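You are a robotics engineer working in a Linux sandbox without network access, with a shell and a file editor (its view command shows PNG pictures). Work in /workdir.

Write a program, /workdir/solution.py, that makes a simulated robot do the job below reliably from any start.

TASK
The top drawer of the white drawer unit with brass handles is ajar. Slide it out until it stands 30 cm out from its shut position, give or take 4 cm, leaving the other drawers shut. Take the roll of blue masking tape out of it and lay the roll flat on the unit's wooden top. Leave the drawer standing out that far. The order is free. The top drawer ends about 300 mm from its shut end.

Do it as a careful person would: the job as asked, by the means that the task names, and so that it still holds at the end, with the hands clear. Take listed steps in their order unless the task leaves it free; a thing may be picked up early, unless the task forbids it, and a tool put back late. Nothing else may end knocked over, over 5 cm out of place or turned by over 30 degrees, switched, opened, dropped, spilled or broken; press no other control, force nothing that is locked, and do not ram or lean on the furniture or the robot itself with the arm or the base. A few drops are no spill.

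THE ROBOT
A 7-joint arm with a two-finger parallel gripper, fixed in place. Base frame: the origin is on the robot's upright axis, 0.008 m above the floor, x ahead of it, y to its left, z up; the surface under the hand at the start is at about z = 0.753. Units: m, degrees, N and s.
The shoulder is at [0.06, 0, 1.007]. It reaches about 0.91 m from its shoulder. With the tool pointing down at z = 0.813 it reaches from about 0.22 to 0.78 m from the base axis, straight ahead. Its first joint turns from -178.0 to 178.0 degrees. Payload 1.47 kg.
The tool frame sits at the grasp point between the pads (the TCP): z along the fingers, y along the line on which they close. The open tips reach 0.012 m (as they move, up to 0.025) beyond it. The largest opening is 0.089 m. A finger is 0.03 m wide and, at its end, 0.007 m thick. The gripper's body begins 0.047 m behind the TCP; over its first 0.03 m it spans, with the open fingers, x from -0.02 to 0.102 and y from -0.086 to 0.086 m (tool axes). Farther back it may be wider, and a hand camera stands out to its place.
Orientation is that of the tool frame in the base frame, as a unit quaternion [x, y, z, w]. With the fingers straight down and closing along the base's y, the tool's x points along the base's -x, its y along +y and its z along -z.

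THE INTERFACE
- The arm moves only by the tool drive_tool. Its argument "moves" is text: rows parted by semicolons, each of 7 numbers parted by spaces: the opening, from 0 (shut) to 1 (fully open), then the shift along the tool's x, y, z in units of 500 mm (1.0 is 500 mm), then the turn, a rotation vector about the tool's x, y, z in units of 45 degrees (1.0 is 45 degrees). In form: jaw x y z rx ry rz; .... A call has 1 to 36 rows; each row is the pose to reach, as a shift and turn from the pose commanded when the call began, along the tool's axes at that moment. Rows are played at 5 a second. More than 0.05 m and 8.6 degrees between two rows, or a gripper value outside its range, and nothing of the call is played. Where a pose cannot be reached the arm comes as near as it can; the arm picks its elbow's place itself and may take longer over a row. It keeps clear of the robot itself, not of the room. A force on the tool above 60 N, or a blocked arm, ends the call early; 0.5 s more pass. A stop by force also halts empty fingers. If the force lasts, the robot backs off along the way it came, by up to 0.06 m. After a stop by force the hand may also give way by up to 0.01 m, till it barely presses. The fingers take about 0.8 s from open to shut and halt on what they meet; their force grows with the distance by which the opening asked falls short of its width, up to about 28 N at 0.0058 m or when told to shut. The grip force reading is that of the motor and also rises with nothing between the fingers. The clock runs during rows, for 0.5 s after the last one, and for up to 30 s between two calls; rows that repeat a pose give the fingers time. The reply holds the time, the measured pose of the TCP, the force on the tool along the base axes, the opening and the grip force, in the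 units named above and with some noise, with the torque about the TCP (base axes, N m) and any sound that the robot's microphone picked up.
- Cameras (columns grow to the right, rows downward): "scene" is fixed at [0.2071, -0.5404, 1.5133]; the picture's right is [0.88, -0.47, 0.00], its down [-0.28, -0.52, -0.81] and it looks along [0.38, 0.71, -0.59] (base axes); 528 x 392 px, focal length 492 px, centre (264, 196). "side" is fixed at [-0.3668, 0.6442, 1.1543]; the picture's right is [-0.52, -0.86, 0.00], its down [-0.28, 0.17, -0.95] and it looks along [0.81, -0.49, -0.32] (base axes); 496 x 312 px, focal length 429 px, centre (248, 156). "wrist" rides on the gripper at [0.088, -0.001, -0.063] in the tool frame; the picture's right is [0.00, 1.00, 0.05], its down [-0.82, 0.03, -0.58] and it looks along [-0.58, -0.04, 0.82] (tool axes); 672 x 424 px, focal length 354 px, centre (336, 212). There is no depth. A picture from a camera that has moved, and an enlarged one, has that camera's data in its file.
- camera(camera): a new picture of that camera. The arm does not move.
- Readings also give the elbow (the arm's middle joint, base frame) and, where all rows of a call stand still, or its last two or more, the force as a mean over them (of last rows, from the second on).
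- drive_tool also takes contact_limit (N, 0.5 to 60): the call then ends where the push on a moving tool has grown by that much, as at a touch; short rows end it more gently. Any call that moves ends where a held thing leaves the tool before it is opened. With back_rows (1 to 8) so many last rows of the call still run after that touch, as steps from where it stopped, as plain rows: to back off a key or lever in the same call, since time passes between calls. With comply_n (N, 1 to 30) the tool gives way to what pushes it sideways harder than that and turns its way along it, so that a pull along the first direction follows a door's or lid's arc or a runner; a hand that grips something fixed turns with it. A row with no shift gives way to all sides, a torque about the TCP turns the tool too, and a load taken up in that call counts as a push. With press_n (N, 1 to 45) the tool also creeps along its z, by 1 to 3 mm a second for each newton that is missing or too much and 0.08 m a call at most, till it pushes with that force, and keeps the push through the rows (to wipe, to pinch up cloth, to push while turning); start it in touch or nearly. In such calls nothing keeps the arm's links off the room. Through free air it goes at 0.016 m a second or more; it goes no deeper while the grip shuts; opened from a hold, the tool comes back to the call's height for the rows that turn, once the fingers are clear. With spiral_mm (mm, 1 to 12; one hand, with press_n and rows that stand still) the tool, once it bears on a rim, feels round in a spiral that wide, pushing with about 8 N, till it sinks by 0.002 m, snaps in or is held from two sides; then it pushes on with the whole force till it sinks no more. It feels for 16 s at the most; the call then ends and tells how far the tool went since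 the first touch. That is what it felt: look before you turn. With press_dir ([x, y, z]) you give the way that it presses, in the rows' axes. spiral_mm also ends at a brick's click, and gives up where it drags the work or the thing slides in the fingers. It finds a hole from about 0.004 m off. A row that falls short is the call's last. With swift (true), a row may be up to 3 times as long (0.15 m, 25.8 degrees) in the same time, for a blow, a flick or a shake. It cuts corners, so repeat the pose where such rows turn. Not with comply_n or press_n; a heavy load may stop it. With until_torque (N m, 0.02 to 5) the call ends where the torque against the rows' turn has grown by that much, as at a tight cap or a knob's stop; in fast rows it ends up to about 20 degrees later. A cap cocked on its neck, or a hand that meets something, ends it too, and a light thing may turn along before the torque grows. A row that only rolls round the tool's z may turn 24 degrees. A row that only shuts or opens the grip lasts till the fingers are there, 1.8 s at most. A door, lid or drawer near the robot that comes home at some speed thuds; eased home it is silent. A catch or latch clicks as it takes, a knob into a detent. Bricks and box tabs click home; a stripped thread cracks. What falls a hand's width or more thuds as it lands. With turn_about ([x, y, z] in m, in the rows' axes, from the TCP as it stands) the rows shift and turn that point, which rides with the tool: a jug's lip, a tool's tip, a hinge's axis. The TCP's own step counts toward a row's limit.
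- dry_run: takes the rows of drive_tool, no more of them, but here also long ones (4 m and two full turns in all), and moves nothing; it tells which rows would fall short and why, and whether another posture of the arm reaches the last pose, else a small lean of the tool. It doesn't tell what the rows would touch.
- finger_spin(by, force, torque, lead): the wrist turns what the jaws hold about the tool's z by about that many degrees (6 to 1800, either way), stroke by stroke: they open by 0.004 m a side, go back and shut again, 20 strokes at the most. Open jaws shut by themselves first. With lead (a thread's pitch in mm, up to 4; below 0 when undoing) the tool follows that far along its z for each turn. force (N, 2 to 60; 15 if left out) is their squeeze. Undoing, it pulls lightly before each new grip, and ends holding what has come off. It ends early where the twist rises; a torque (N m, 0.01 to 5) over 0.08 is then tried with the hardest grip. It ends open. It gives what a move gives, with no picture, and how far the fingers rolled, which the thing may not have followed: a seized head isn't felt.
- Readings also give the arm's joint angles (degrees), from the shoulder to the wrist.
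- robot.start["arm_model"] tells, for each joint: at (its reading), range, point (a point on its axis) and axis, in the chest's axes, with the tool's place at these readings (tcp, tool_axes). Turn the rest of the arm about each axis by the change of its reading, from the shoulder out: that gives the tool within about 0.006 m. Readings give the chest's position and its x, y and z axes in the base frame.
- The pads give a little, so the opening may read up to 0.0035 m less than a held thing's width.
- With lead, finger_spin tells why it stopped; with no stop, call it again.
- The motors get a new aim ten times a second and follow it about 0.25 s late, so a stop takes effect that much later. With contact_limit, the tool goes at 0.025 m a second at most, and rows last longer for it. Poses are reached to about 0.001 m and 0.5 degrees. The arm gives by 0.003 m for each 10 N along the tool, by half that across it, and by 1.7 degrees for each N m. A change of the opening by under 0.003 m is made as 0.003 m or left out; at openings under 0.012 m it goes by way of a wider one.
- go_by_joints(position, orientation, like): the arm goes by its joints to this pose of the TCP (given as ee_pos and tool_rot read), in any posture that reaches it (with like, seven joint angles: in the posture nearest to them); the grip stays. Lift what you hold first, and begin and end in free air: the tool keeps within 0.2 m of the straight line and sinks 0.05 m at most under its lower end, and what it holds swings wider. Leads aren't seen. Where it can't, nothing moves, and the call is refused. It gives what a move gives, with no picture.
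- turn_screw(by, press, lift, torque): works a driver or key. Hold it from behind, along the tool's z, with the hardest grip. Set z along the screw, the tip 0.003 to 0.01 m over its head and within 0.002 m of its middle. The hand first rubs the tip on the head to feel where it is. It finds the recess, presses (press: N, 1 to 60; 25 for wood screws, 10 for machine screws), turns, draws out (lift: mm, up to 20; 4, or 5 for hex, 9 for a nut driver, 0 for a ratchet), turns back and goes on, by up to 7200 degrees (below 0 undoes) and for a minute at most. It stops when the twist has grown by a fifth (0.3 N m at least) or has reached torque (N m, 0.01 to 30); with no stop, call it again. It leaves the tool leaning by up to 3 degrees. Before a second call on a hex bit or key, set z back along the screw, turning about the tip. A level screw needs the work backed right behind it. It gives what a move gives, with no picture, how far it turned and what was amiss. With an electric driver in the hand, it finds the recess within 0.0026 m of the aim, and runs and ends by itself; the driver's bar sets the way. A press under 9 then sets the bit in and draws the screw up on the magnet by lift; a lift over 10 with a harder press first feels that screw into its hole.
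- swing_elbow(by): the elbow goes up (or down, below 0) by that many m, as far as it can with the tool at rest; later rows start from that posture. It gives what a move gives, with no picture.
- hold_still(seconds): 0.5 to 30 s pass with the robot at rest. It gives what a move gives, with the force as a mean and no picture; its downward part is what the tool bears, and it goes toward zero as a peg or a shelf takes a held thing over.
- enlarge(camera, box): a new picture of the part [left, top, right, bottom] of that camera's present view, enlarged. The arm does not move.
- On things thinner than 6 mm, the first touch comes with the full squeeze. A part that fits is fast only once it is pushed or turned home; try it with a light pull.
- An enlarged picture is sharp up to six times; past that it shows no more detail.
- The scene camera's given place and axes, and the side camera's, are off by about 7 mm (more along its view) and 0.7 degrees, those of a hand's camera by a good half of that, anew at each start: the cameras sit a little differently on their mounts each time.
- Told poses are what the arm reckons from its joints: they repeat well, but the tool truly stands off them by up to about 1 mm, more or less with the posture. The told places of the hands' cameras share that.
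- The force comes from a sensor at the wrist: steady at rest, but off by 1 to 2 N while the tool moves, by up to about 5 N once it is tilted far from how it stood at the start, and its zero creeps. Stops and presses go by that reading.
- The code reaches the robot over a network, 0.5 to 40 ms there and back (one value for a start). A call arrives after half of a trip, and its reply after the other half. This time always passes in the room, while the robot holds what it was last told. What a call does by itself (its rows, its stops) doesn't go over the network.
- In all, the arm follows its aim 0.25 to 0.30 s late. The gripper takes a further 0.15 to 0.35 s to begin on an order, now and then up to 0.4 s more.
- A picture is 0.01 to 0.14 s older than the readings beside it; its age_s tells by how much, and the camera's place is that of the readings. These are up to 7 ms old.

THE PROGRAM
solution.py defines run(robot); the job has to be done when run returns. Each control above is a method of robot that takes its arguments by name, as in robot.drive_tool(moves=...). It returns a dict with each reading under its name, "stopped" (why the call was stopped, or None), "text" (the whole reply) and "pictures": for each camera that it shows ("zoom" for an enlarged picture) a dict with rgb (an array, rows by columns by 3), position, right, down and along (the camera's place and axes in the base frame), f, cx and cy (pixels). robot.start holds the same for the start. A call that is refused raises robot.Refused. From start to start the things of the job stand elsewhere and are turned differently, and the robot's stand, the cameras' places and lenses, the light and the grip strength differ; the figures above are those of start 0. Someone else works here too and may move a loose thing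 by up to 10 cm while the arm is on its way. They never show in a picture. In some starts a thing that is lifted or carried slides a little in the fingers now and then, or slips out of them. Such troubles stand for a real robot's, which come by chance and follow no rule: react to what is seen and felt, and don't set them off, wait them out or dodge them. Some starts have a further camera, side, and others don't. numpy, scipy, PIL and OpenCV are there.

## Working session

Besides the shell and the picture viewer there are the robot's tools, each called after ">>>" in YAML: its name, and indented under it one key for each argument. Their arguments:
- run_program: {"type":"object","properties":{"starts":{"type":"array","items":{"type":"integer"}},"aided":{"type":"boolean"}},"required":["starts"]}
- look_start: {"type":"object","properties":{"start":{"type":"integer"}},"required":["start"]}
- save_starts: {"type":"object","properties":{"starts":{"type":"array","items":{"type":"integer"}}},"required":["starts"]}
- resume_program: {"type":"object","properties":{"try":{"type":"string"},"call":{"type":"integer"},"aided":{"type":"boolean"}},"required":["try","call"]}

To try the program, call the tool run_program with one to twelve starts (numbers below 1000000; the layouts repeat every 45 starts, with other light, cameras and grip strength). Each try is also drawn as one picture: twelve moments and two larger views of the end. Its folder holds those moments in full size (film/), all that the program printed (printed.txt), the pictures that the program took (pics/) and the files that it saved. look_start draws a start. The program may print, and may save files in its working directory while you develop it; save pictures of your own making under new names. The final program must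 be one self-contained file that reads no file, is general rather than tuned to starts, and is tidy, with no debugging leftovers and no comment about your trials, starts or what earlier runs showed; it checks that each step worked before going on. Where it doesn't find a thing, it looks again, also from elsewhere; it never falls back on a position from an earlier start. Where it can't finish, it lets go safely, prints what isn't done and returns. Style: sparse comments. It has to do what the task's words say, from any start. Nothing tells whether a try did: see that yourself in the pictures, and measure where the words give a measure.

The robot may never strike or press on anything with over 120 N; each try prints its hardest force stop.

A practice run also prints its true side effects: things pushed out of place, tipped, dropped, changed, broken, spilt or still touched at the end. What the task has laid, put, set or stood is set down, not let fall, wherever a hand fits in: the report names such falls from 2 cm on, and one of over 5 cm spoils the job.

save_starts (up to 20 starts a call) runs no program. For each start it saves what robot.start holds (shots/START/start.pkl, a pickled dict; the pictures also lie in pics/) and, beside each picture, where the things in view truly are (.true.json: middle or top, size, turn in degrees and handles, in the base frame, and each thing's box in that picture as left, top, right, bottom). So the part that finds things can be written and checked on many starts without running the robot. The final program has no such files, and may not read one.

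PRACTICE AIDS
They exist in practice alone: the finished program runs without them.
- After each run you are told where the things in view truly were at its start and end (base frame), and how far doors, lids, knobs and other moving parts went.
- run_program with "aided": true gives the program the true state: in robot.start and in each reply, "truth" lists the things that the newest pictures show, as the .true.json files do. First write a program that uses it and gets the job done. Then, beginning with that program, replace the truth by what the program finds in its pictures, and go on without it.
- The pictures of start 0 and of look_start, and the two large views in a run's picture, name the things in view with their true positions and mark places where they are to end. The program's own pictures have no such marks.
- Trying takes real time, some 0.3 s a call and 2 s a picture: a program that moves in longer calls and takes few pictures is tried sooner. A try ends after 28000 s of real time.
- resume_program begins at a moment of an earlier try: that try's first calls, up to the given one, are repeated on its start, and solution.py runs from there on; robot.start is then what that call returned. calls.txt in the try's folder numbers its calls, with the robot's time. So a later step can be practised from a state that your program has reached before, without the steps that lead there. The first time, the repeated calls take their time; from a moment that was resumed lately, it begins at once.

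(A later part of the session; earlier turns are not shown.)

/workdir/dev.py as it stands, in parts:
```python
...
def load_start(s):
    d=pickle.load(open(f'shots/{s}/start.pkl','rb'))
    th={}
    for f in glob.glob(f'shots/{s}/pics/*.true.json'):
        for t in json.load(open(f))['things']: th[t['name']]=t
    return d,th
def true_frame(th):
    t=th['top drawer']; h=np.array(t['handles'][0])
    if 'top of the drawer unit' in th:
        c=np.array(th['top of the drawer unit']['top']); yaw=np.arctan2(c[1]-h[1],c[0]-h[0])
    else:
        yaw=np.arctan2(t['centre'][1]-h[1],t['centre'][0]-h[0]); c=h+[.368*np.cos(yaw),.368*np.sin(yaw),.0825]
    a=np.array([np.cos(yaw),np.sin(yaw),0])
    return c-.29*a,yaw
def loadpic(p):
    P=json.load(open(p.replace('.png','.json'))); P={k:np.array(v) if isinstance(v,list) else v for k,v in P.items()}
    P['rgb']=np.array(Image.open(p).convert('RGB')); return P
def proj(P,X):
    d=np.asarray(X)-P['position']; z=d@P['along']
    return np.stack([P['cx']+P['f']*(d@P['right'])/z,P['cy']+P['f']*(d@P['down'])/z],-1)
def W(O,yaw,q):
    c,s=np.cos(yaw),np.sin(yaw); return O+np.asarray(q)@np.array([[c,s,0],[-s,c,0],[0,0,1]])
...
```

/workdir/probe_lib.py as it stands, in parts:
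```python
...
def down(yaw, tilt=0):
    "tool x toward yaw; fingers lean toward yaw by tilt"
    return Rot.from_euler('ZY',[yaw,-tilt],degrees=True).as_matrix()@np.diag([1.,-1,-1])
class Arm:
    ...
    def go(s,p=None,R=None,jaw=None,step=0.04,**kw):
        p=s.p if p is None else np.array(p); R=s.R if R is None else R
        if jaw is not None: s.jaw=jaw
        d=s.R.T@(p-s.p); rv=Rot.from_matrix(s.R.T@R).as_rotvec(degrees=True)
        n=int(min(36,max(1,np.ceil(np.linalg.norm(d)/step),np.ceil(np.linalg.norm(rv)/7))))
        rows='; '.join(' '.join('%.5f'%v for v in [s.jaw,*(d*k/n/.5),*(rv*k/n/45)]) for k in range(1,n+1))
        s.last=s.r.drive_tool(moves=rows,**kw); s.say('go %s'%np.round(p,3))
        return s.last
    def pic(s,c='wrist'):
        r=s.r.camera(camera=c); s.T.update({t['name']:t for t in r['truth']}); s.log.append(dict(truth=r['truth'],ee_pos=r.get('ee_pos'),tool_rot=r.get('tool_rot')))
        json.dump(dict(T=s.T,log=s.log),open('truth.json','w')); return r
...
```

View /workdir/pics/w.png

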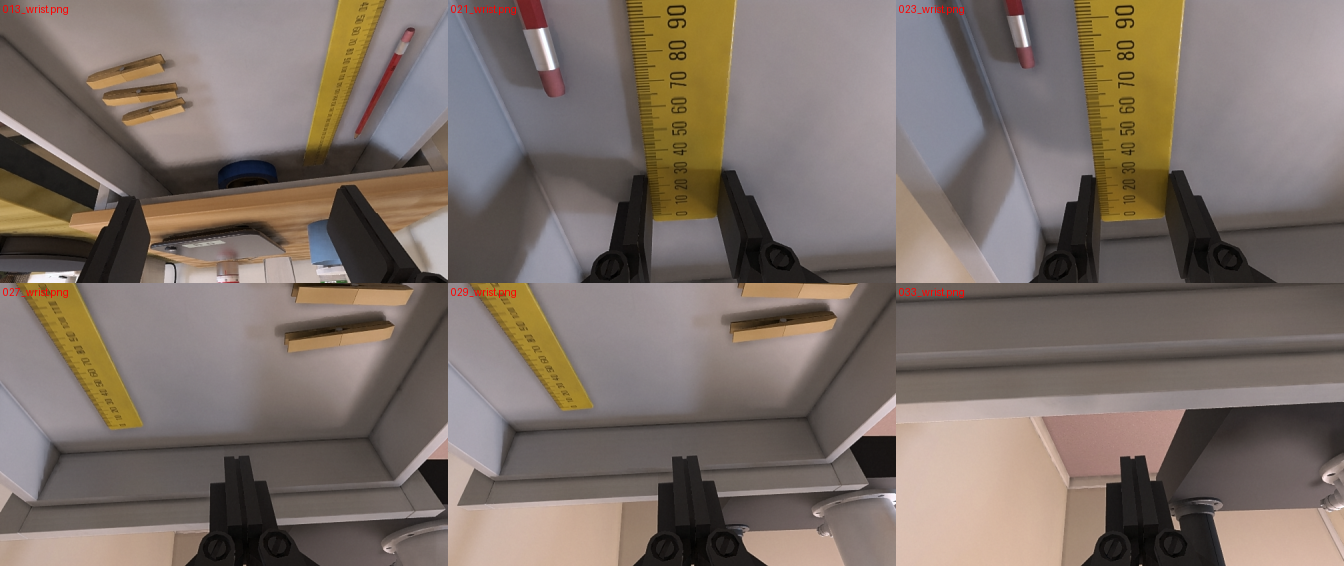

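```bash
cd /workdir
cat > t9.py <<'E'
from dev import *
ims=[]
def wire(P,O,yaw,segs):
    im=cv2.resize(np.clip(255*(P['rgb']/255.)**.7,0,255).astype(np.uint8),None,fx=2,fy=2,interpolation=cv2.INTER_CUBIC)
    for a,b in segs:
        for u in proj(P,W(O,yaw,np.linspace(a,b,12)))*2: cv2.circle(im,tuple(np.int32(u)),1,(0,255,0),-1)
    return im
for r,s,o,k in (('011_start3',3,.301,1),('010_start53',8,.332,-1)):
    O,yaw=true_frame(load_start(s)[1]); P=loadpic(sorted(glob.glob(f'runs/{r}/pics/*_wrist.png'))[k]); f=.024-o
    segs=[((0,-.235,z),(0,.235,z)) for z in (0,-.018)]+[((.024,-.2,-.036),(.024,.2,-.036)),((f+.012,-.18,-.105),(f+.012,.18,-.105)),((f+.012,-.18,-.045),(f+.012,.18,-.045)),((f+.49,-.18,-.105),(f+.49,.18,-.105))]
    for y in (-.18,.18):
        for z in (-.105,-.045): segs.append(((f,y,z),(.1,y,z)))
    im=wire(P,O,yaw,segs); ims.append(im[250:700] if k==1 else im[:,:])
Image.fromarray(np.vstack(ims)).save('pics/w.png')
E
python3 t9.py
```

```text
(no output)
```

View /workdir/pics/w.png

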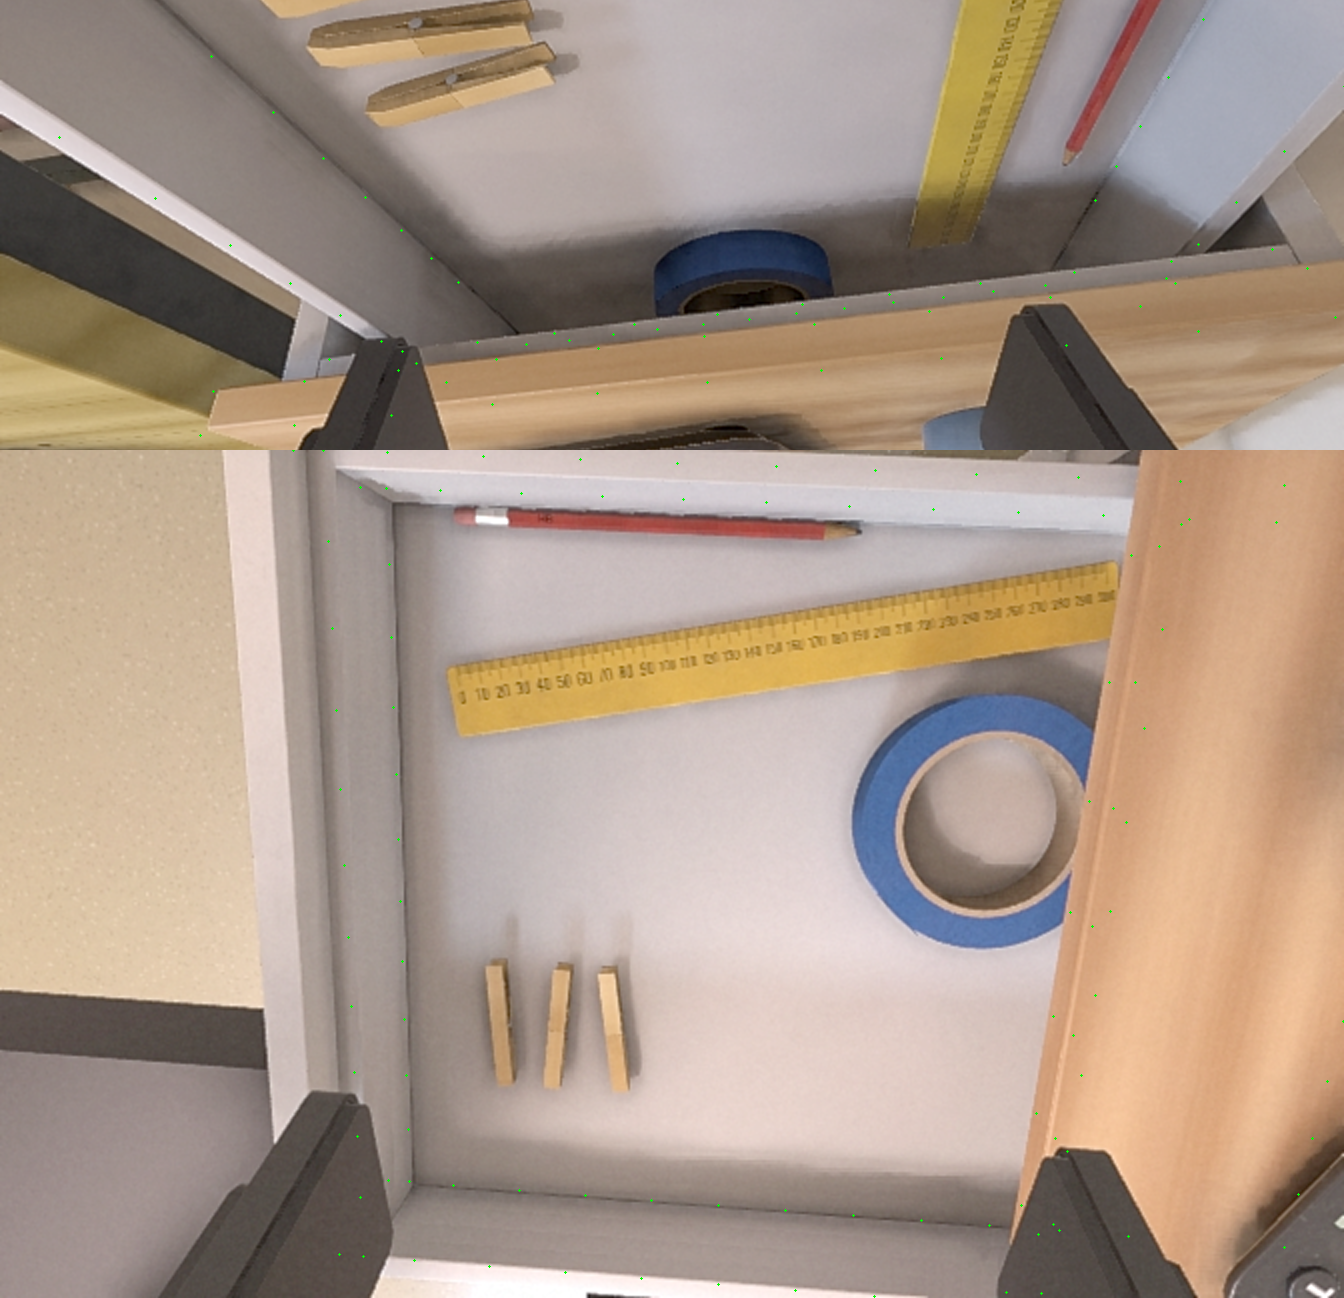

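```bash
cd /workdir
cat probe_lib.py - > solution.py <<'E'
def run(robot):
    A=Arm(robot); A.pic('scene'); A.pic('side'); A.pic(); A.T['top drawer']={'handles':[[0.382, 0.331, 0.703]]}; W,yaw=true_frame(A.T)
    U=lambda p: np.round([(np.array(p)-W(0,0,0))@(W(*e)-W(0,0,0)) for e in np.eye(3)],4)
    c=U(A.T['masking tape']['centre']); t=A.T['ruler']; m=U(t['centre']); psi=t['yaw']-yaw; L=t['size'][0]
    e=lambda a:np.array([np.cos(np.radians(a)),np.sin(np.radians(a)),0]); Z=np.array([0,0,1.])
    g=m-e(psi)*(L/2-.025); g[2]=-.105; L-=.025
    A.say=lambda w:0
    def st(w):
        l=A.last; A.pic(); t=A.T['ruler']; print(w,U(A.p),l['force'],l['grip_width'],l['stopped'],'inhand',np.round(A.R.T@(t['centre']-A.p),3),t['tilt'],'tape',U(A.T['masking tape']['centre']))
        assert l['grip_width']>.01
    A.go(W(g[0],g[1],.06),down(yaw+psi),jaw=.56)
    A.go(W(*g+Z*.04))
    A.go(W(*g+Z*.015),contact_limit=3,step=.002); print('floor',U(A.p))
    home=A.p,A.R
    A.go(jaw=0); st('closed')
    A.go(A.p+Z*.02,step=.005); st('lift')
    def pose(tip,a,beta):
        R=down(yaw+a,-beta); return W(*tip)-R@[L,0,.0235],R
    tip=g+e(psi)*L
    A.go(*pose([.06,tip[1],-.08],psi,8),step=.005); st('tilt')
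    A.go(*pose([.06,tip[1],-.07],psi,12),step=.005); st('tilt')
    A.go(*pose([.06,c[1],-.07],0,12),step=.008); st('side')
    A.go(*pose([c[0],c[1],-.072],0,12),step=.008); st('in')
    A.go(*pose([c[0],c[1],-.096],0,22),step=.003); st('dip')
    A.go(*pose([c[0]-.03,c[1],-.096],0,22),step=.003); st('drag')
    A.go(*pose([c[0]-.06,c[1],-.096],0,22),step=.003); st('drag')
    A.go(*pose([-.02,c[1],-.096],0,22),step=.005); st('drag'); A.pic('scene'); st('')
    A.go(*pose([-.01,c[1],-.068],0,16),step=.005); st('up')
    A.go(*pose([.06,tip[1],-.07],psi,12),step=.008); st('back')
    A.go(home[0]+Z*.015,home[1],step=.008); st('over')
    A.go(home[0]-Z*.003,home[1],step=.003,contact_limit=3); st('down')
    A.go(jaw=.56); A.go(A.p+Z*.14)
    A.go(W(-.14,.03,.15),down(yaw+90,15),jaw=.5); st('end')
E
head -13 runs/011_start3/calls.txt | tail -5
```

```text
9 22.1 s drive_tool
10 22.1 s camera
11 27.8 s drive_tool
12 29.3 s drive_tool
13 32.1 s drive_tool
```

>>> resume_program:
  try: "011_start3"
  call: 10
  aided: true

```text
start 3: the program crashed; ended at 42 s after 14 calls; force stops 0; side effects: ruler was pushed out of place; picture: runs/012_start3/film.png
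truly, at the start (base frame, m): top drawer middle [0.616, 0.349, 0.692], slid to 0.06 (shut 0.0, open 0.475); top of the drawer unit top [0.749, 0.359, 0.785], turned -86.0 degrees
truly, at the end (base frame, m): top drawer middle [0.377, 0.33, 0.692], slid to 0.3005 (shut 0.0, open 0.475); top of the drawer unit top [0.749, 0.359, 0.785], turned -86.0 degrees; ruler middle [0.367, 0.43, 0.681], turned 6.0 degrees; pencil middle [0.416, 0.488, 0.684], turned 4.0 degrees; clothes peg's jaw middle [0.338, 0.22, 0.69], turned to -0.0 degrees (shut 0.0, open 14.0); clothes peg's jaw middle [0.366, 0.222, 0.69], turned to -0.0 degrees (shut 0.0, open 14.0); clothes peg's jaw middle [0.398, 0.225, 0.69], turned to -0.0 degrees (shut 0.0, open 14.0); weighing cup middle [0.568, 0.443, 0.811], turned -67.0 degrees; kitchen scale tare button middle [0.569, 0.208, 0.804], slid to -0.0 (shut 0.0, open 0.002); kitchen scale middle [0.636, 0.285, 0.794], turned -74.0 degrees
truly, parts that move: top drawer slides from 0 (shut) to 475 (open) mm: 60 at the start, 60 to 300.8 on the way, 300.5 at the end; kitchen scale tare button slides from 0 (shut) to 2 (open) mm: -0 at the start, -0 to -0 on the way, -0 at the end; clothes peg's jaw turns from 0 (shut) to 14 (open) degrees: -0 at the start, -0 to -0 on the way, -0 at the end; second drawer slides from 0 (shut) to 475 (open) mm: 0 at the start, 0 to 0 on the way, 0 at the end; third drawer slides from 0 (shut) to 475 (open) mm: 0 at the start, 0 to 0 on the way, 0 at the end; clothes peg's jaw turns from 0 (shut) to 14 (open) degrees: -0 at the start, -0 to -0 on the way, -0 at the end; clothes peg's jaw turns from 0 (shut) to 14 (open) degrees: -0 at the start, -0 to -0 on the way, -0 at the end; clothes peg's jaw turns from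 0 (shut) to 14 (open) degrees: -0 at the start, -0 to -0 on the way, -0 at the end
floor [-0.1712  0.1083 -0.0814]
closed [-0.1704  0.1081 -0.0799] [0.2, 0.8, 3.5] 0.0361 None inhand [0.14  0.001 0.024] 0 tape [ 0.1395 -0.0146 -0.093 ]
lift [-0.1708  0.1079 -0.0622] [-0.1, 0.2, -0.1] 0.0361 None inhand [0.14  0.001 0.024] 0 tape [ 0.1395 -0.0146 -0.093 ]
tilt [-0.2264  0.1079 -0.0223] [-0.1, 0.1, 0.1] 0.0199 stopped in row 14: the held thing left the tool; the commanded pose is now the measured one inhand [0.15  0.005 0.065] 0 tape [ 0.1395 -0.0146 -0.093 ]
tilt [-0.2331  0.1078  0.0166] [0.0, 0.0, -0.1] 0.0 None inhand [0.169 0.005 0.088] 0 tape [ 0.1395 -0.0146 -0.093 ]
Traceback (most recent call last):
  File "solution.py", line 61, in run
    A.go(*pose([.06,tip[1],-.07],psi,12),step=.005); st('tilt')
                                                     ~~^^^^^^^^
  File "solution.py", line 50, in st
    assert l['grip_width']>.01
           ^^^^^^^^^^^^^^^^^^^
AssertionError
```

```bash
cd /workdir
cat probe_lib.py - > solution.py <<'E'
def run(robot):
    A=Arm(robot); W,yaw=true_frame(A.T)
    U=lambda p: np.round([(np.array(p)-W(0,0,0))@(W(*e)-W(0,0,0)) for e in np.eye(3)],4)
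    A.say=lambda w:0
    A.go(R=A.R@Rot.from_euler('z',-A.last['joint angles'][6],degrees=True).as_matrix())
    G=down(yaw+90)
    A.go(W(-.046,.06,.12),G,jaw=.5)
    A.go(W(-.046,.06,.03),G,jaw=.5)
    A.go(W(-.046,.06,-.018),G,contact_limit=6)
    r=A.go(jaw=0)
    r=A.go(W(-.286,.06,-.018),G,step=.012)
    A.go(jaw=.5)
    A.go(A.p+[0,0,.08],G)
    A.go(W(-.16,.0,.06),down(yaw+170,-25),jaw=1); A.pic()
    c=U(A.T['masking tape']['centre']); t=A.T['ruler']; m=U(t['centre']); psi=t['yaw']-yaw; L=t['size'][0]
    e=lambda a:np.array([np.cos(np.radians(a)),np.sin(np.radians(a)),0]); Z=np.array([0,0,1.])
    g=m-e(psi)*(L/2-.025); g[2]=-.105; L-=.025
    def st(w):
        l=A.last; A.pic(); t=A.T['ruler']; print(w,l['clock'],U(A.p),l['force'],l['torque'],l['grip_width'],l['stopped'],'inhand',np.round(A.R.T@(t['centre']-A.p),3),t['tilt'],'tape',U(A.T['masking tape']['centre']))
        if l['grip_width']<.03: raise StopIteration
    def pose(tip,a,beta):
        R=down(yaw+a,-beta); return W(*tip)-R@[L,0,.0235],R
    try:
        A.go(W(g[0],g[1],.06),down(yaw+psi),jaw=.56)
        A.go(W(*g+Z*.04))
        A.go(W(*g+Z*.015),contact_limit=3,step=.002)
        home=A.p,A.R
        A.go(jaw=0); st('closed')
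        A.go(A.p+Z*.02,step=.005); st('lift')
        A.last=robot.hold_still(seconds=4); st('held')
        tip=g+e(psi)*L
        for b in (2,4,6,8,10,12): A.go(*pose([max(.06,tip[0]-.01*b),tip[1],-.084+.001*b],psi,b),step=.005); st('tilt')
        A.go(*pose([.06,c[1],-.07],0,12),step=.008); st('side')
        A.go(*pose([c[0],c[1],-.072],0,11),step=.008); st('in')
        A.go(*pose([c[0],c[1],-.096],0,22),step=.003); st('dip')
        A.go(*pose([c[0]-.04,c[1],-.096],0,22),step=.003); st('drag')
        A.go(*pose([-.02,c[1],-.096],0,22),step=.005); st('drag')
        A.go(*pose([-.01,c[1],-.068],0,16),step=.005); st('up')
        A.go(*pose([.06,tip[1],-.07],psi,12),step=.008); st('back')
        A.go(home[0]+Z*.015,home[1],step=.008); st('over')
        A.go(home[0]-Z*.003,home[1],step=.003,contact_limit=3); st('down')
        A.go(jaw=.56); A.go(A.p+Z*.14)
    except StopIteration: pass
E
```

```text
(no output)
```

>>> run_program:
  starts: [3,48,93]
  aided: true

```text
start 3: the program ran to its end; ended at 59 s after 37 calls; force stops 0; side effects: ruler was pushed out of place; picture: runs/013_start3/film.png
truly, at the start (base frame, m): top drawer middle [0.616, 0.349, 0.692], slid to 0.06 (shut 0.0, open 0.475); top of the drawer unit top [0.749, 0.359, 0.785], turned -86.0 degrees
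truly, at the end (base frame, m): top drawer middle [0.396, 0.332, 0.692], slid to 0.2806 (shut 0.0, open 0.475); top of the drawer unit top [0.749, 0.359, 0.785], turned -86.0 degrees; clothes peg's jaw middle [0.357, 0.222, 0.69], turned to -0.0 degrees (shut 0.0, open 14.0); clothes peg middle [0.356, 0.228, 0.683], turned -81.0 degrees; clothes peg's jaw middle [0.386, 0.224, 0.69], turned to -0.0 degrees (shut 0.0, open 14.0); ruler middle [0.429, 0.329, 0.681], turned 1.0 degrees; clothes peg's jaw middle [0.418, 0.226, 0.69], turned to -0.0 degrees (shut 0.0, open 14.0); pencil middle [0.436, 0.489, 0.684], turned 4.0 degrees; kitchen scale tare button middle [0.569, 0.208, 0.804], slid to -0.0 (shut 0.0, open 0.002); weighing cup middle [0.568, 0.443, 0.811], turned -67.0 degrees; kitchen scale middle [0.636, 0.285, 0.794], turned -74.0 degrees; model grit tub middle [0.678, 0.478, 0.813], turned -39.0 degrees; model grit tub lid middle [0.676, 0.476, 0.84], turned -39.0 degrees; second drawer middle [0.676, 0.353, 0.57], slid to 0.0 (shut 0.0, open 0.475); turntable switch middle [0.539, -0.074, 0.787], turned to -7.0 degrees (shut -7.0, open 7.0)
truly, parts that move: top drawer slides from 0 (shut) to 475 (open) mm: 60 at the start, 60 to 300.8 on the way, 280.6 at the end; kitchen scale tare button slides from 0 (shut) to 2 (open) mm: -0 at the start, -0 to -0 on the way, -0 at the end; clothes peg's jaw turns from 0 (shut) to 14 (open) degrees: -0 at the start, -0 to -0 on the way, -0 at the end; second drawer slides from 0 (shut) to 475 (open) mm: 0 at the start, 0 to 0 on the way, 0 at the end; third drawer slides from 0 (shut) to 475 (open) mm: 0 at the start, 0 to 0 on the way, 0 at the end; clothes peg's jaw turns from 0 (shut) to 14 (open) degrees: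 -0 at the start, -0 to -0 on the way, -0 at the end; clothes peg's jaw turns from 0 (shut) to 14 (open) degrees: -0 at the start, -0 to -0 on the way, -0 at the end; clothes peg's jaw turns from 0 (shut) to 14 (open) degrees: -0 at the start, -0 to -0 on the way, -0 at the end
closed 34.3 [-0.1703  0.1083 -0.08  ] [-0.3, 0.8, 3.8] [-0.07, 0.0, 0.01] 0.0361 None inhand [0.14  0.    0.024] 0 tape [ 0.1395 -0.0146 -0.093 ]
lift 35.9 [-0.1715  0.1077 -0.0623] [-0.4, -0.1, -0.3] [0.01, -0.02, -0.01] 0.0361 None inhand [0.141 0.    0.023] 0 tape [ 0.1395 -0.0146 -0.093 ]
held 40.5 [-0.1711  0.1082 -0.0623] [0.0, 0.1, -0.1] [-0.01, 0.02, 0.0] 0.0361 None inhand [ 0.14  -0.     0.023] 0 tape [ 0.1395 -0.0146 -0.093 ]
tilt 42.3 [-0.1898  0.108  -0.0472] [0.1, 0.2, -0.2] [-0.03, 0.04, 0.01] 0.0361 None inhand [0.141 0.    0.023] 2 tape [ 0.1395 -0.0146 -0.093 ]
tilt 43.9 [-0.2091  0.1082 -0.0349] [-0.1, 0.0, -0.3] [0.0, 0.03, 0.01] 0.0361 None inhand [0.14  0.    0.024] 4 tape [ 0.1395 -0.0146 -0.093 ]
tilt 45.5 [-0.2261  0.1074 -0.0233] [0.0, 0.1, -0.2] [-0.01, 0.03, 0.01] 0.0361 None inhand [0.14  0.001 0.031] 8 tape [ 0.1395 -0.0146 -0.093 ]
tilt 46.9 [-0.2387  0.1082 -0.0101] [-0.2, 0.3, -0.1] [-0.04, 0.01, 0.01] 0.0361 None inhand [0.14  0.    0.031] 10 tape [ 0.1395 -0.0146 -0.093 ]
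tilt 48.3 [-0.2361  0.1082  0.0019] [0.0, 0.1, -0.1] [-0.02, 0.03, 0.01] 0.0361 None inhand [0.14  0.    0.031] 13 tape [ 0.1395 -0.0146 -0.093 ]
tilt 50.2 [-0.2342  0.1074  0.0136] [-0.1, 0.1, -0.2] [0.0, 0.03, 0.01] 0.0361 None inhand [0.141 0.    0.031] 15 tape [ 0.1395 -0.0146 -0.093 ]
side 54.0 [-0.2331 -0.0155  0.0162] [0.1, 0.2, -0.2] [-0.04, 0.04, 0.01] 0.0361 None inhand [0.14  0.001 0.031] 15 tape [ 0.1395 -0.0146 -0.093 ]
in 56.6 [-0.1544 -0.0145  0.0095] [0.1, 0.1, -0.2] [-0.02, 0.04, 0.01] 0.0361 None inhand [0.14  0.    0.031] 13 tape [ 0.1395 -0.0146 -0.093 ]
dip 59.1 [-0.1396 -0.0143  0.0322] [-0.1, 0.0, -0.2] [-0.01, -0.02, 0.01] 0.0048 stopped in row 10: the held thing left the tool; the commanded pose is now the measured one inhand [ 0.147 -0.009  0.093] 0 tape [ 0.1395 -0.0146 -0.093 ]

start 48: the program ran to its end; ended at 35 s after 17 calls; force stops 0; side effects: none; picture: runs/013_start48/film.png
truly, at the start (base frame, m): top drawer middle [0.617, 0.349, 0.692], slid to 0.06 (shut 0.0, open 0.475); top of the drawer unit top [0.749, 0.359, 0.785], turned -86.0 degrees; kitchen scale tare button middle [0.569, 0.208, 0.804], slid to -0.0 (shut 0.0, open 0.002); weighing cup middle [0.568, 0.443, 0.811], turned -67.0 degrees; kitchen scale middle [0.636, 0.284, 0.794], turned -74.0 degrees; model grit tub lid middle [0.676, 0.476, 0.84], turned -39.0 degrees; model grit tub middle [0.678, 0.478, 0.813], turned -39.0 degrees; teaspoon middle [0.797, 0.336, 0.793], turned -60.0 degrees
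truly, at the end (base frame, m): top drawer middle [0.376, 0.33, 0.692], slid to 0.3014 (shut 0.0, open 0.475); top of the drawer unit top [0.749, 0.359, 0.785], turned -86.0 degrees; ruler middle [0.42, 0.439, 0.681], turned 4.0 degrees; pencil middle [0.416, 0.488, 0.684], turned 4.0 degrees; clothes peg's jaw middle [0.337, 0.22, 0.69], turned to -0.0 degrees (shut 0.0, open 14.0); clothes peg's jaw middle [0.366, 0.222, 0.69], turned to -0.0 degrees (shut 0.0, open 14.0); clothes peg middle [0.366, 0.229, 0.683], turned -90.0 degrees; clothes peg's jaw middle [0.397, 0.224, 0.69], turned to -0.0 degrees (shut 0.0, open 14.0); weighing cup middle [0.568, 0.443, 0.811], turned -67.0 degrees; kitchen scale tare button middle [0.569, 0.208, 0.804], slid to -0.0 (shut 0.0, open 0.002); kitchen scale middle [0.636, 0.284, 0.794], turned -74.0 degrees; model grit tub middle [0.678, 0.478, 0.813], turned -39.0 degrees; model grit tub lid middle [0.676, 0.476, 0.84], turned -39.0 degrees
truly, parts that move: top drawer slides from 0 (shut) to 475 (open) mm: 60 at the start, 60 to 301.4 on the way, 301.4 at the end; kitchen scale tare button slides from 0 (shut) to 2 (open) mm: -0 at the start, -0 to -0 on the way, -0 at the end; clothes peg's jaw turns from 0 (shut) to 14 (open) degrees: -0 at the start, -0 to -0 on the way, -0 at the end; clothes peg's jaw turns from 0 (shut) to 14 (open) degrees: -0 at the start, -0 to -0 on the way, -0 at the end; clothes peg's jaw turns from 0 (shut) to 14 (open) degrees: -0 at the start, -0 to -0 on the way, -0 at the end
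closed 33.4 [-0.1704  0.1096 -0.0806] [-0.9, -0.7, 4.4] [-0.05, 0.01, 0.01] 0.036 None inhand [ 0.14  -0.001  0.023] 0 tape [ 0.1383 -0.0151 -0.093 ]
lift 35.2 [-0.1708  0.1088 -0.062 ] [0.1, -0.2, 0.0] [0.03, 0.01, 0.0] 0.0 stopped in row 5: the held thing left the tool; the commanded pose is now the measured one inhand [ 0.139 -0.001  0.042] 0 tape [ 0.1383 -0.0151 -0.093 ]

start 93: the program ran to its end; ended at 42 s after 21 calls; force stops 0; side effects: none; picture: runs/013_start93/film.png
truly, at the start (base frame, m): top drawer middle [0.616, 0.349, 0.692], slid to 0.06 (shut 0.0, open 0.475); top of the drawer unit top [0.749, 0.359, 0.785], turned -86.0 degrees; kitchen scale tare button middle [0.569, 0.208, 0.804], slid to -0.0 (shut 0.0, open 0.002); kitchen scale middle [0.636, 0.285, 0.794], turned -74.0 degrees; weighing cup middle [0.568, 0.443, 0.811], turned -67.0 degrees; turntable switch middle [0.539, -0.074, 0.787], turned to -7.0 degrees (shut -7.0, open 7.0); model grit tub lid middle [0.676, 0.476, 0.84], turned -39.0 degrees; model grit tub middle [0.678, 0.478, 0.813], turned -39.0 degrees; turntable platter middle [0.647, -0.065, 0.802], turned to 0.0 degrees (shut 0.0, open 360.0)
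truly, at the end (base frame, m): top drawer middle [0.375, 0.33, 0.692], slid to 0.302 (shut 0.0, open 0.475); top of the drawer unit top [0.749, 0.359, 0.785], turned -86.0 degrees; ruler middle [0.398, 0.437, 0.681], turned 2.0 degrees; pencil middle [0.415, 0.488, 0.684], turned 4.0 degrees; clothes peg's jaw middle [0.336, 0.22, 0.69], turned to -0.0 degrees (shut 0.0, open 14.0); clothes peg's jaw middle [0.365, 0.222, 0.69], turned to -0.0 degrees (shut 0.0, open 14.0); clothes peg's jaw middle [0.396, 0.225, 0.69], turned to -0.0 degrees (shut 0.0, open 14.0); weighing cup middle [0.568, 0.443, 0.811], turned -67.0 degrees; kitchen scale tare button middle [0.569, 0.208, 0.804], slid to -0.0 (shut 0.0, open 0.002); kitchen scale middle [0.636, 0.285, 0.794], turned -74.0 degrees; model grit tub middle [0.678, 0.478, 0.813], turned -39.0 degrees; model grit tub lid middle [0.676, 0.476, 0.84], turned -39.0 degrees
truly, parts that move: top drawer slides from 0 (shut) to 475 (open) mm: 60 at the start, 60 to 302 on the way, 302 at the end; kitchen scale tare button slides from 0 (shut) to 2 (open) mm: -0 at the start, -0 to -0 on the way, -0 at the end; turntable switch turns from -7 (shut) to 7 (open) degrees: -7 at the start, -7 to -7 on the way, -7 at the end; turntable platter turns from 0 (shut) to 360 (open) degrees: 0 at the start, 0 to 0 on the way, 0 at the end; second drawer slides from 0 (shut) to 475 (open) mm: 0 at the start, 0 to 0 on the way, 0 at the end; clothes peg's jaw turns from 0 (shut) to 14 (open) degrees: -0 at the start, -0 to -0 on the way, -0 at the end; clothes peg's jaw turns from 0 (shut) to 14 (open) degrees: -0 at the start, -0 to -0 on the way, -0 at the end; clothes peg's jaw turns from 0 (shut) to 14 (open) degrees: -0 at the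 start, -0 to -0 on the way, -0 at the end
closed 33.6 [-0.1713  0.109  -0.0805] [-0.4, -0.8, 3.9] [-0.02, -0.01, 0.0] 0.0359 None inhand [0.139 0.    0.023] 0 tape [ 0.1374 -0.0154 -0.093 ]
lift 35.2 [-0.1721  0.1085 -0.0627] [0.3, -0.2, -0.7] [0.01, 0.1, 0.0] 0.0359 None inhand [ 0.14  -0.     0.023] 0 tape [ 0.1374 -0.0154 -0.093 ]
held 39.7 [-0.172   0.1085 -0.0629] [0.3, -0.1, -0.7] [0.0, 0.1, 0.0] 0.0359 None inhand [ 0.14  -0.     0.023] 0 tape [ 0.1374 -0.0154 -0.093 ]
tilt 41.5 [-0.1914  0.1076 -0.0475] [0.3, -0.3, -0.2] [0.04, 0.06, 0.0] 0.0 stopped in row 5: the held thing left the tool; the commanded pose is now the measured one inhand [0.139 0.001 0.053] 0 tape [ 0.1374 -0.0154 -0.093 ]
```

```bash
cd /workdir && ls && cat dev.py && cat probe_lib.py
```

```text
dev.py
ov.py
pics
probe_lib.py
runs
shots
solution.py
start0
t1.py
t2.py
t3.py
t4.py
t5.py
t6.py
t7.py
t8.py
t9.py
import json,glob,pickle,numpy as np,os,cv2
from PIL import Image,ImageDraw
def load_start(s):
    d=pickle.load(open(f'shots/{s}/start.pkl','rb'))
    th={}
    for f in glob.glob(f'shots/{s}/pics/*.true.json'):
        for t in json.load(open(f))['things']: th[t['name']]=t
    return d,th
def true_frame(th):
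    t=th['top drawer']; h=np.array(t['handles'][0])
    if 'top of the drawer unit' in th:
        c=np.array(th['top of the drawer unit']['top']); yaw=np.arctan2(c[1]-h[1],c[0]-h[0])
    else:
        yaw=np.arctan2(t['centre'][1]-h[1],t['centre'][0]-h[0]); c=h+[.368*np.cos(yaw),.368*np.sin(yaw),.0825]
    a=np.array([np.cos(yaw),np.sin(yaw),0])
    return c-.29*a,yaw
def loadpic(p):
    P=json.load(open(p.replace('.png','.json'))); P={k:np.array(v) if isinstance(v,list) else v for k,v in P.items()}
    P['rgb']=np.array(Image.open(p).convert('RGB')); return P
def proj(P,X):
    d=np.asarray(X)-P['position']; z=d@P['along']
    return np.stack([P['cx']+P['f']*(d@P['right'])/z,P['cy']+P['f']*(d@P['down'])/z],-1)
def W(O,yaw,q):
    c,s=np.cos(yaw),np.sin(yaw); return O+np.asarray(q)@np.array([[c,s,0],[-s,c,0],[0,0,1]])
def rect(P,O,yaw,xr,yr,z=0,res=.002):
    xs=np.arange(xr[1],xr[0],-res); ys=np.arange(yr[1],yr[0],-res)
    X,Y=np.meshgrid(xs,ys,indexing='ij')
    uv=proj(P,W(O,yaw,np.stack([X,Y,X*0+z],-1))).astype(np.float32)-.5
    return cv2.remap(P['rgb'],uv[...,0],uv[...,1],cv2.INTER_LINEAR)
def sheet(ims,cols,path,labels=None):
    h=max(i.shape[0] for i in ims); w=max(i.shape[1] for i in ims)
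    im=Image.new('RGB',(w*cols,h*((len(ims)+cols-1)//cols)))
    for i,a in enumerate(ims):
        a=Image.fromarray(a).convert('RGB')
        if labels: ImageDraw.Draw(a).text((3,3),str(labels[i]),fill='red')
        im.paste(a,(i%cols*w,i//cols*h))
    im.save(path)
def runs(pats=('008_*','010_*')):
    for r in sorted(sum([glob.glob('runs/'+p) for p in pats],[])):
        s=int(r.split('start')[1]); J=json.load(open(r+'/truth.json'))
        d,th=load_start(s%45); O,yaw=true_frame(th); c,n=np.cos(yaw),np.sin(yaw); M=np.array([[c,n,0],[-n,c,0],[0,0,1]])
        yield r,s,J,O,yaw,M
import numpy as np, pickle, json
from scipy.spatial.transform import Rotation as Rot
def down(yaw, tilt=0):
    "tool x toward yaw; fingers lean toward yaw by tilt"
    return Rot.from_euler('ZY',[yaw,-tilt],degrees=True).as_matrix()@np.diag([1.,-1,-1])
class Arm:
    def __init__(s,robot):
        s.r=robot; s.last=robot.start; s.jaw=1.0; s.T={t['name']:t for t in robot.start['truth']}; s.log=[]
    @property
    def p(s): return np.array(s.last['ee_pos'])
    @property
    def R(s): return Rot.from_quat(s.last['tool_rot']).as_matrix()
    def say(s,w):
        L=s.last
        print(w,L['clock'],L['ee_pos'],'F',L['force'],'g',L['grip_width'],L['finger_force'],L['joint angles'],'elb',L['elbow'][2],L['stopped'],[l for l in L['text'].split('\n') if l.split(':')[0] not in L])
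    def go(s,p=None,R=None,jaw=None,step=0.04,**kw):
        p=s.p if p is None else np.array(p); R=s.R if R is None else R
        if jaw is not None: s.jaw=jaw
        d=s.R.T@(p-s.p); rv=Rot.from_matrix(s.R.T@R).as_rotvec(degrees=True)
        n=int(min(36,max(1,np.ceil(np.linalg.norm(d)/step),np.ceil(np.linalg.norm(rv)/7))))
        rows='; '.join(' '.join('%.5f'%v for v in [s.jaw,*(d*k/n/.5),*(rv*k/n/45)]) for k in range(1,n+1))
        s.last=s.r.drive_tool(moves=rows,**kw); s.say('go %s'%np.round(p,3))
        return s.last
    def pic(s,c='wrist'):
        r=s.r.camera(camera=c); s.T.update({t['name']:t for t in r['truth']}); s.log.append(dict(truth=r['truth'],ee_pos=r.get('ee_pos'),tool_rot=r.get('tool_rot')))
        json.dump(dict(T=s.T,log=s.log),open('truth.json','w')); return r
    def zoom(s):
        for c in ['scene','side']:
            P=s.r.start['pictures'][c]; d=s.p+[0,0,.06]-P['position']; z=d@P['along']
            x=P['cx']+P['f']*d@P['right']/z; y=P['cy']+P['f']*d@P['down']/z; r=P['f']*.12/z
            try: s.r.enlarge(camera=c,box=[int(x-r),int(y-r),int(x+r),int(y+r)])
            except s.r.Refused as e: print(e)
def true_frame(th):
    t=th['top drawer']; h=np.array(t['handles'][0])
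    if 'top of the drawer unit' in th:
        c=np.array(th['top of the drawer unit']['top']); yaw=np.arctan2(c[1]-h[1],c[0]-h[0])
    else:
        yaw=np.arctan2(t['centre'][1]-h[1],t['centre'][0]-h[0]); c=h+[.368*np.cos(yaw),.368*np.sin(yaw),.0825]
    a=np.array([np.cos(yaw),np.sin(yaw),0]); b=np.array([-a[1],a[0],0]); Z=np.array([0,0,1.]); O=c-.29*a
    return (lambda x,y,z: O+x*a+y*b+z*Z),np.degrees(yaw)
```

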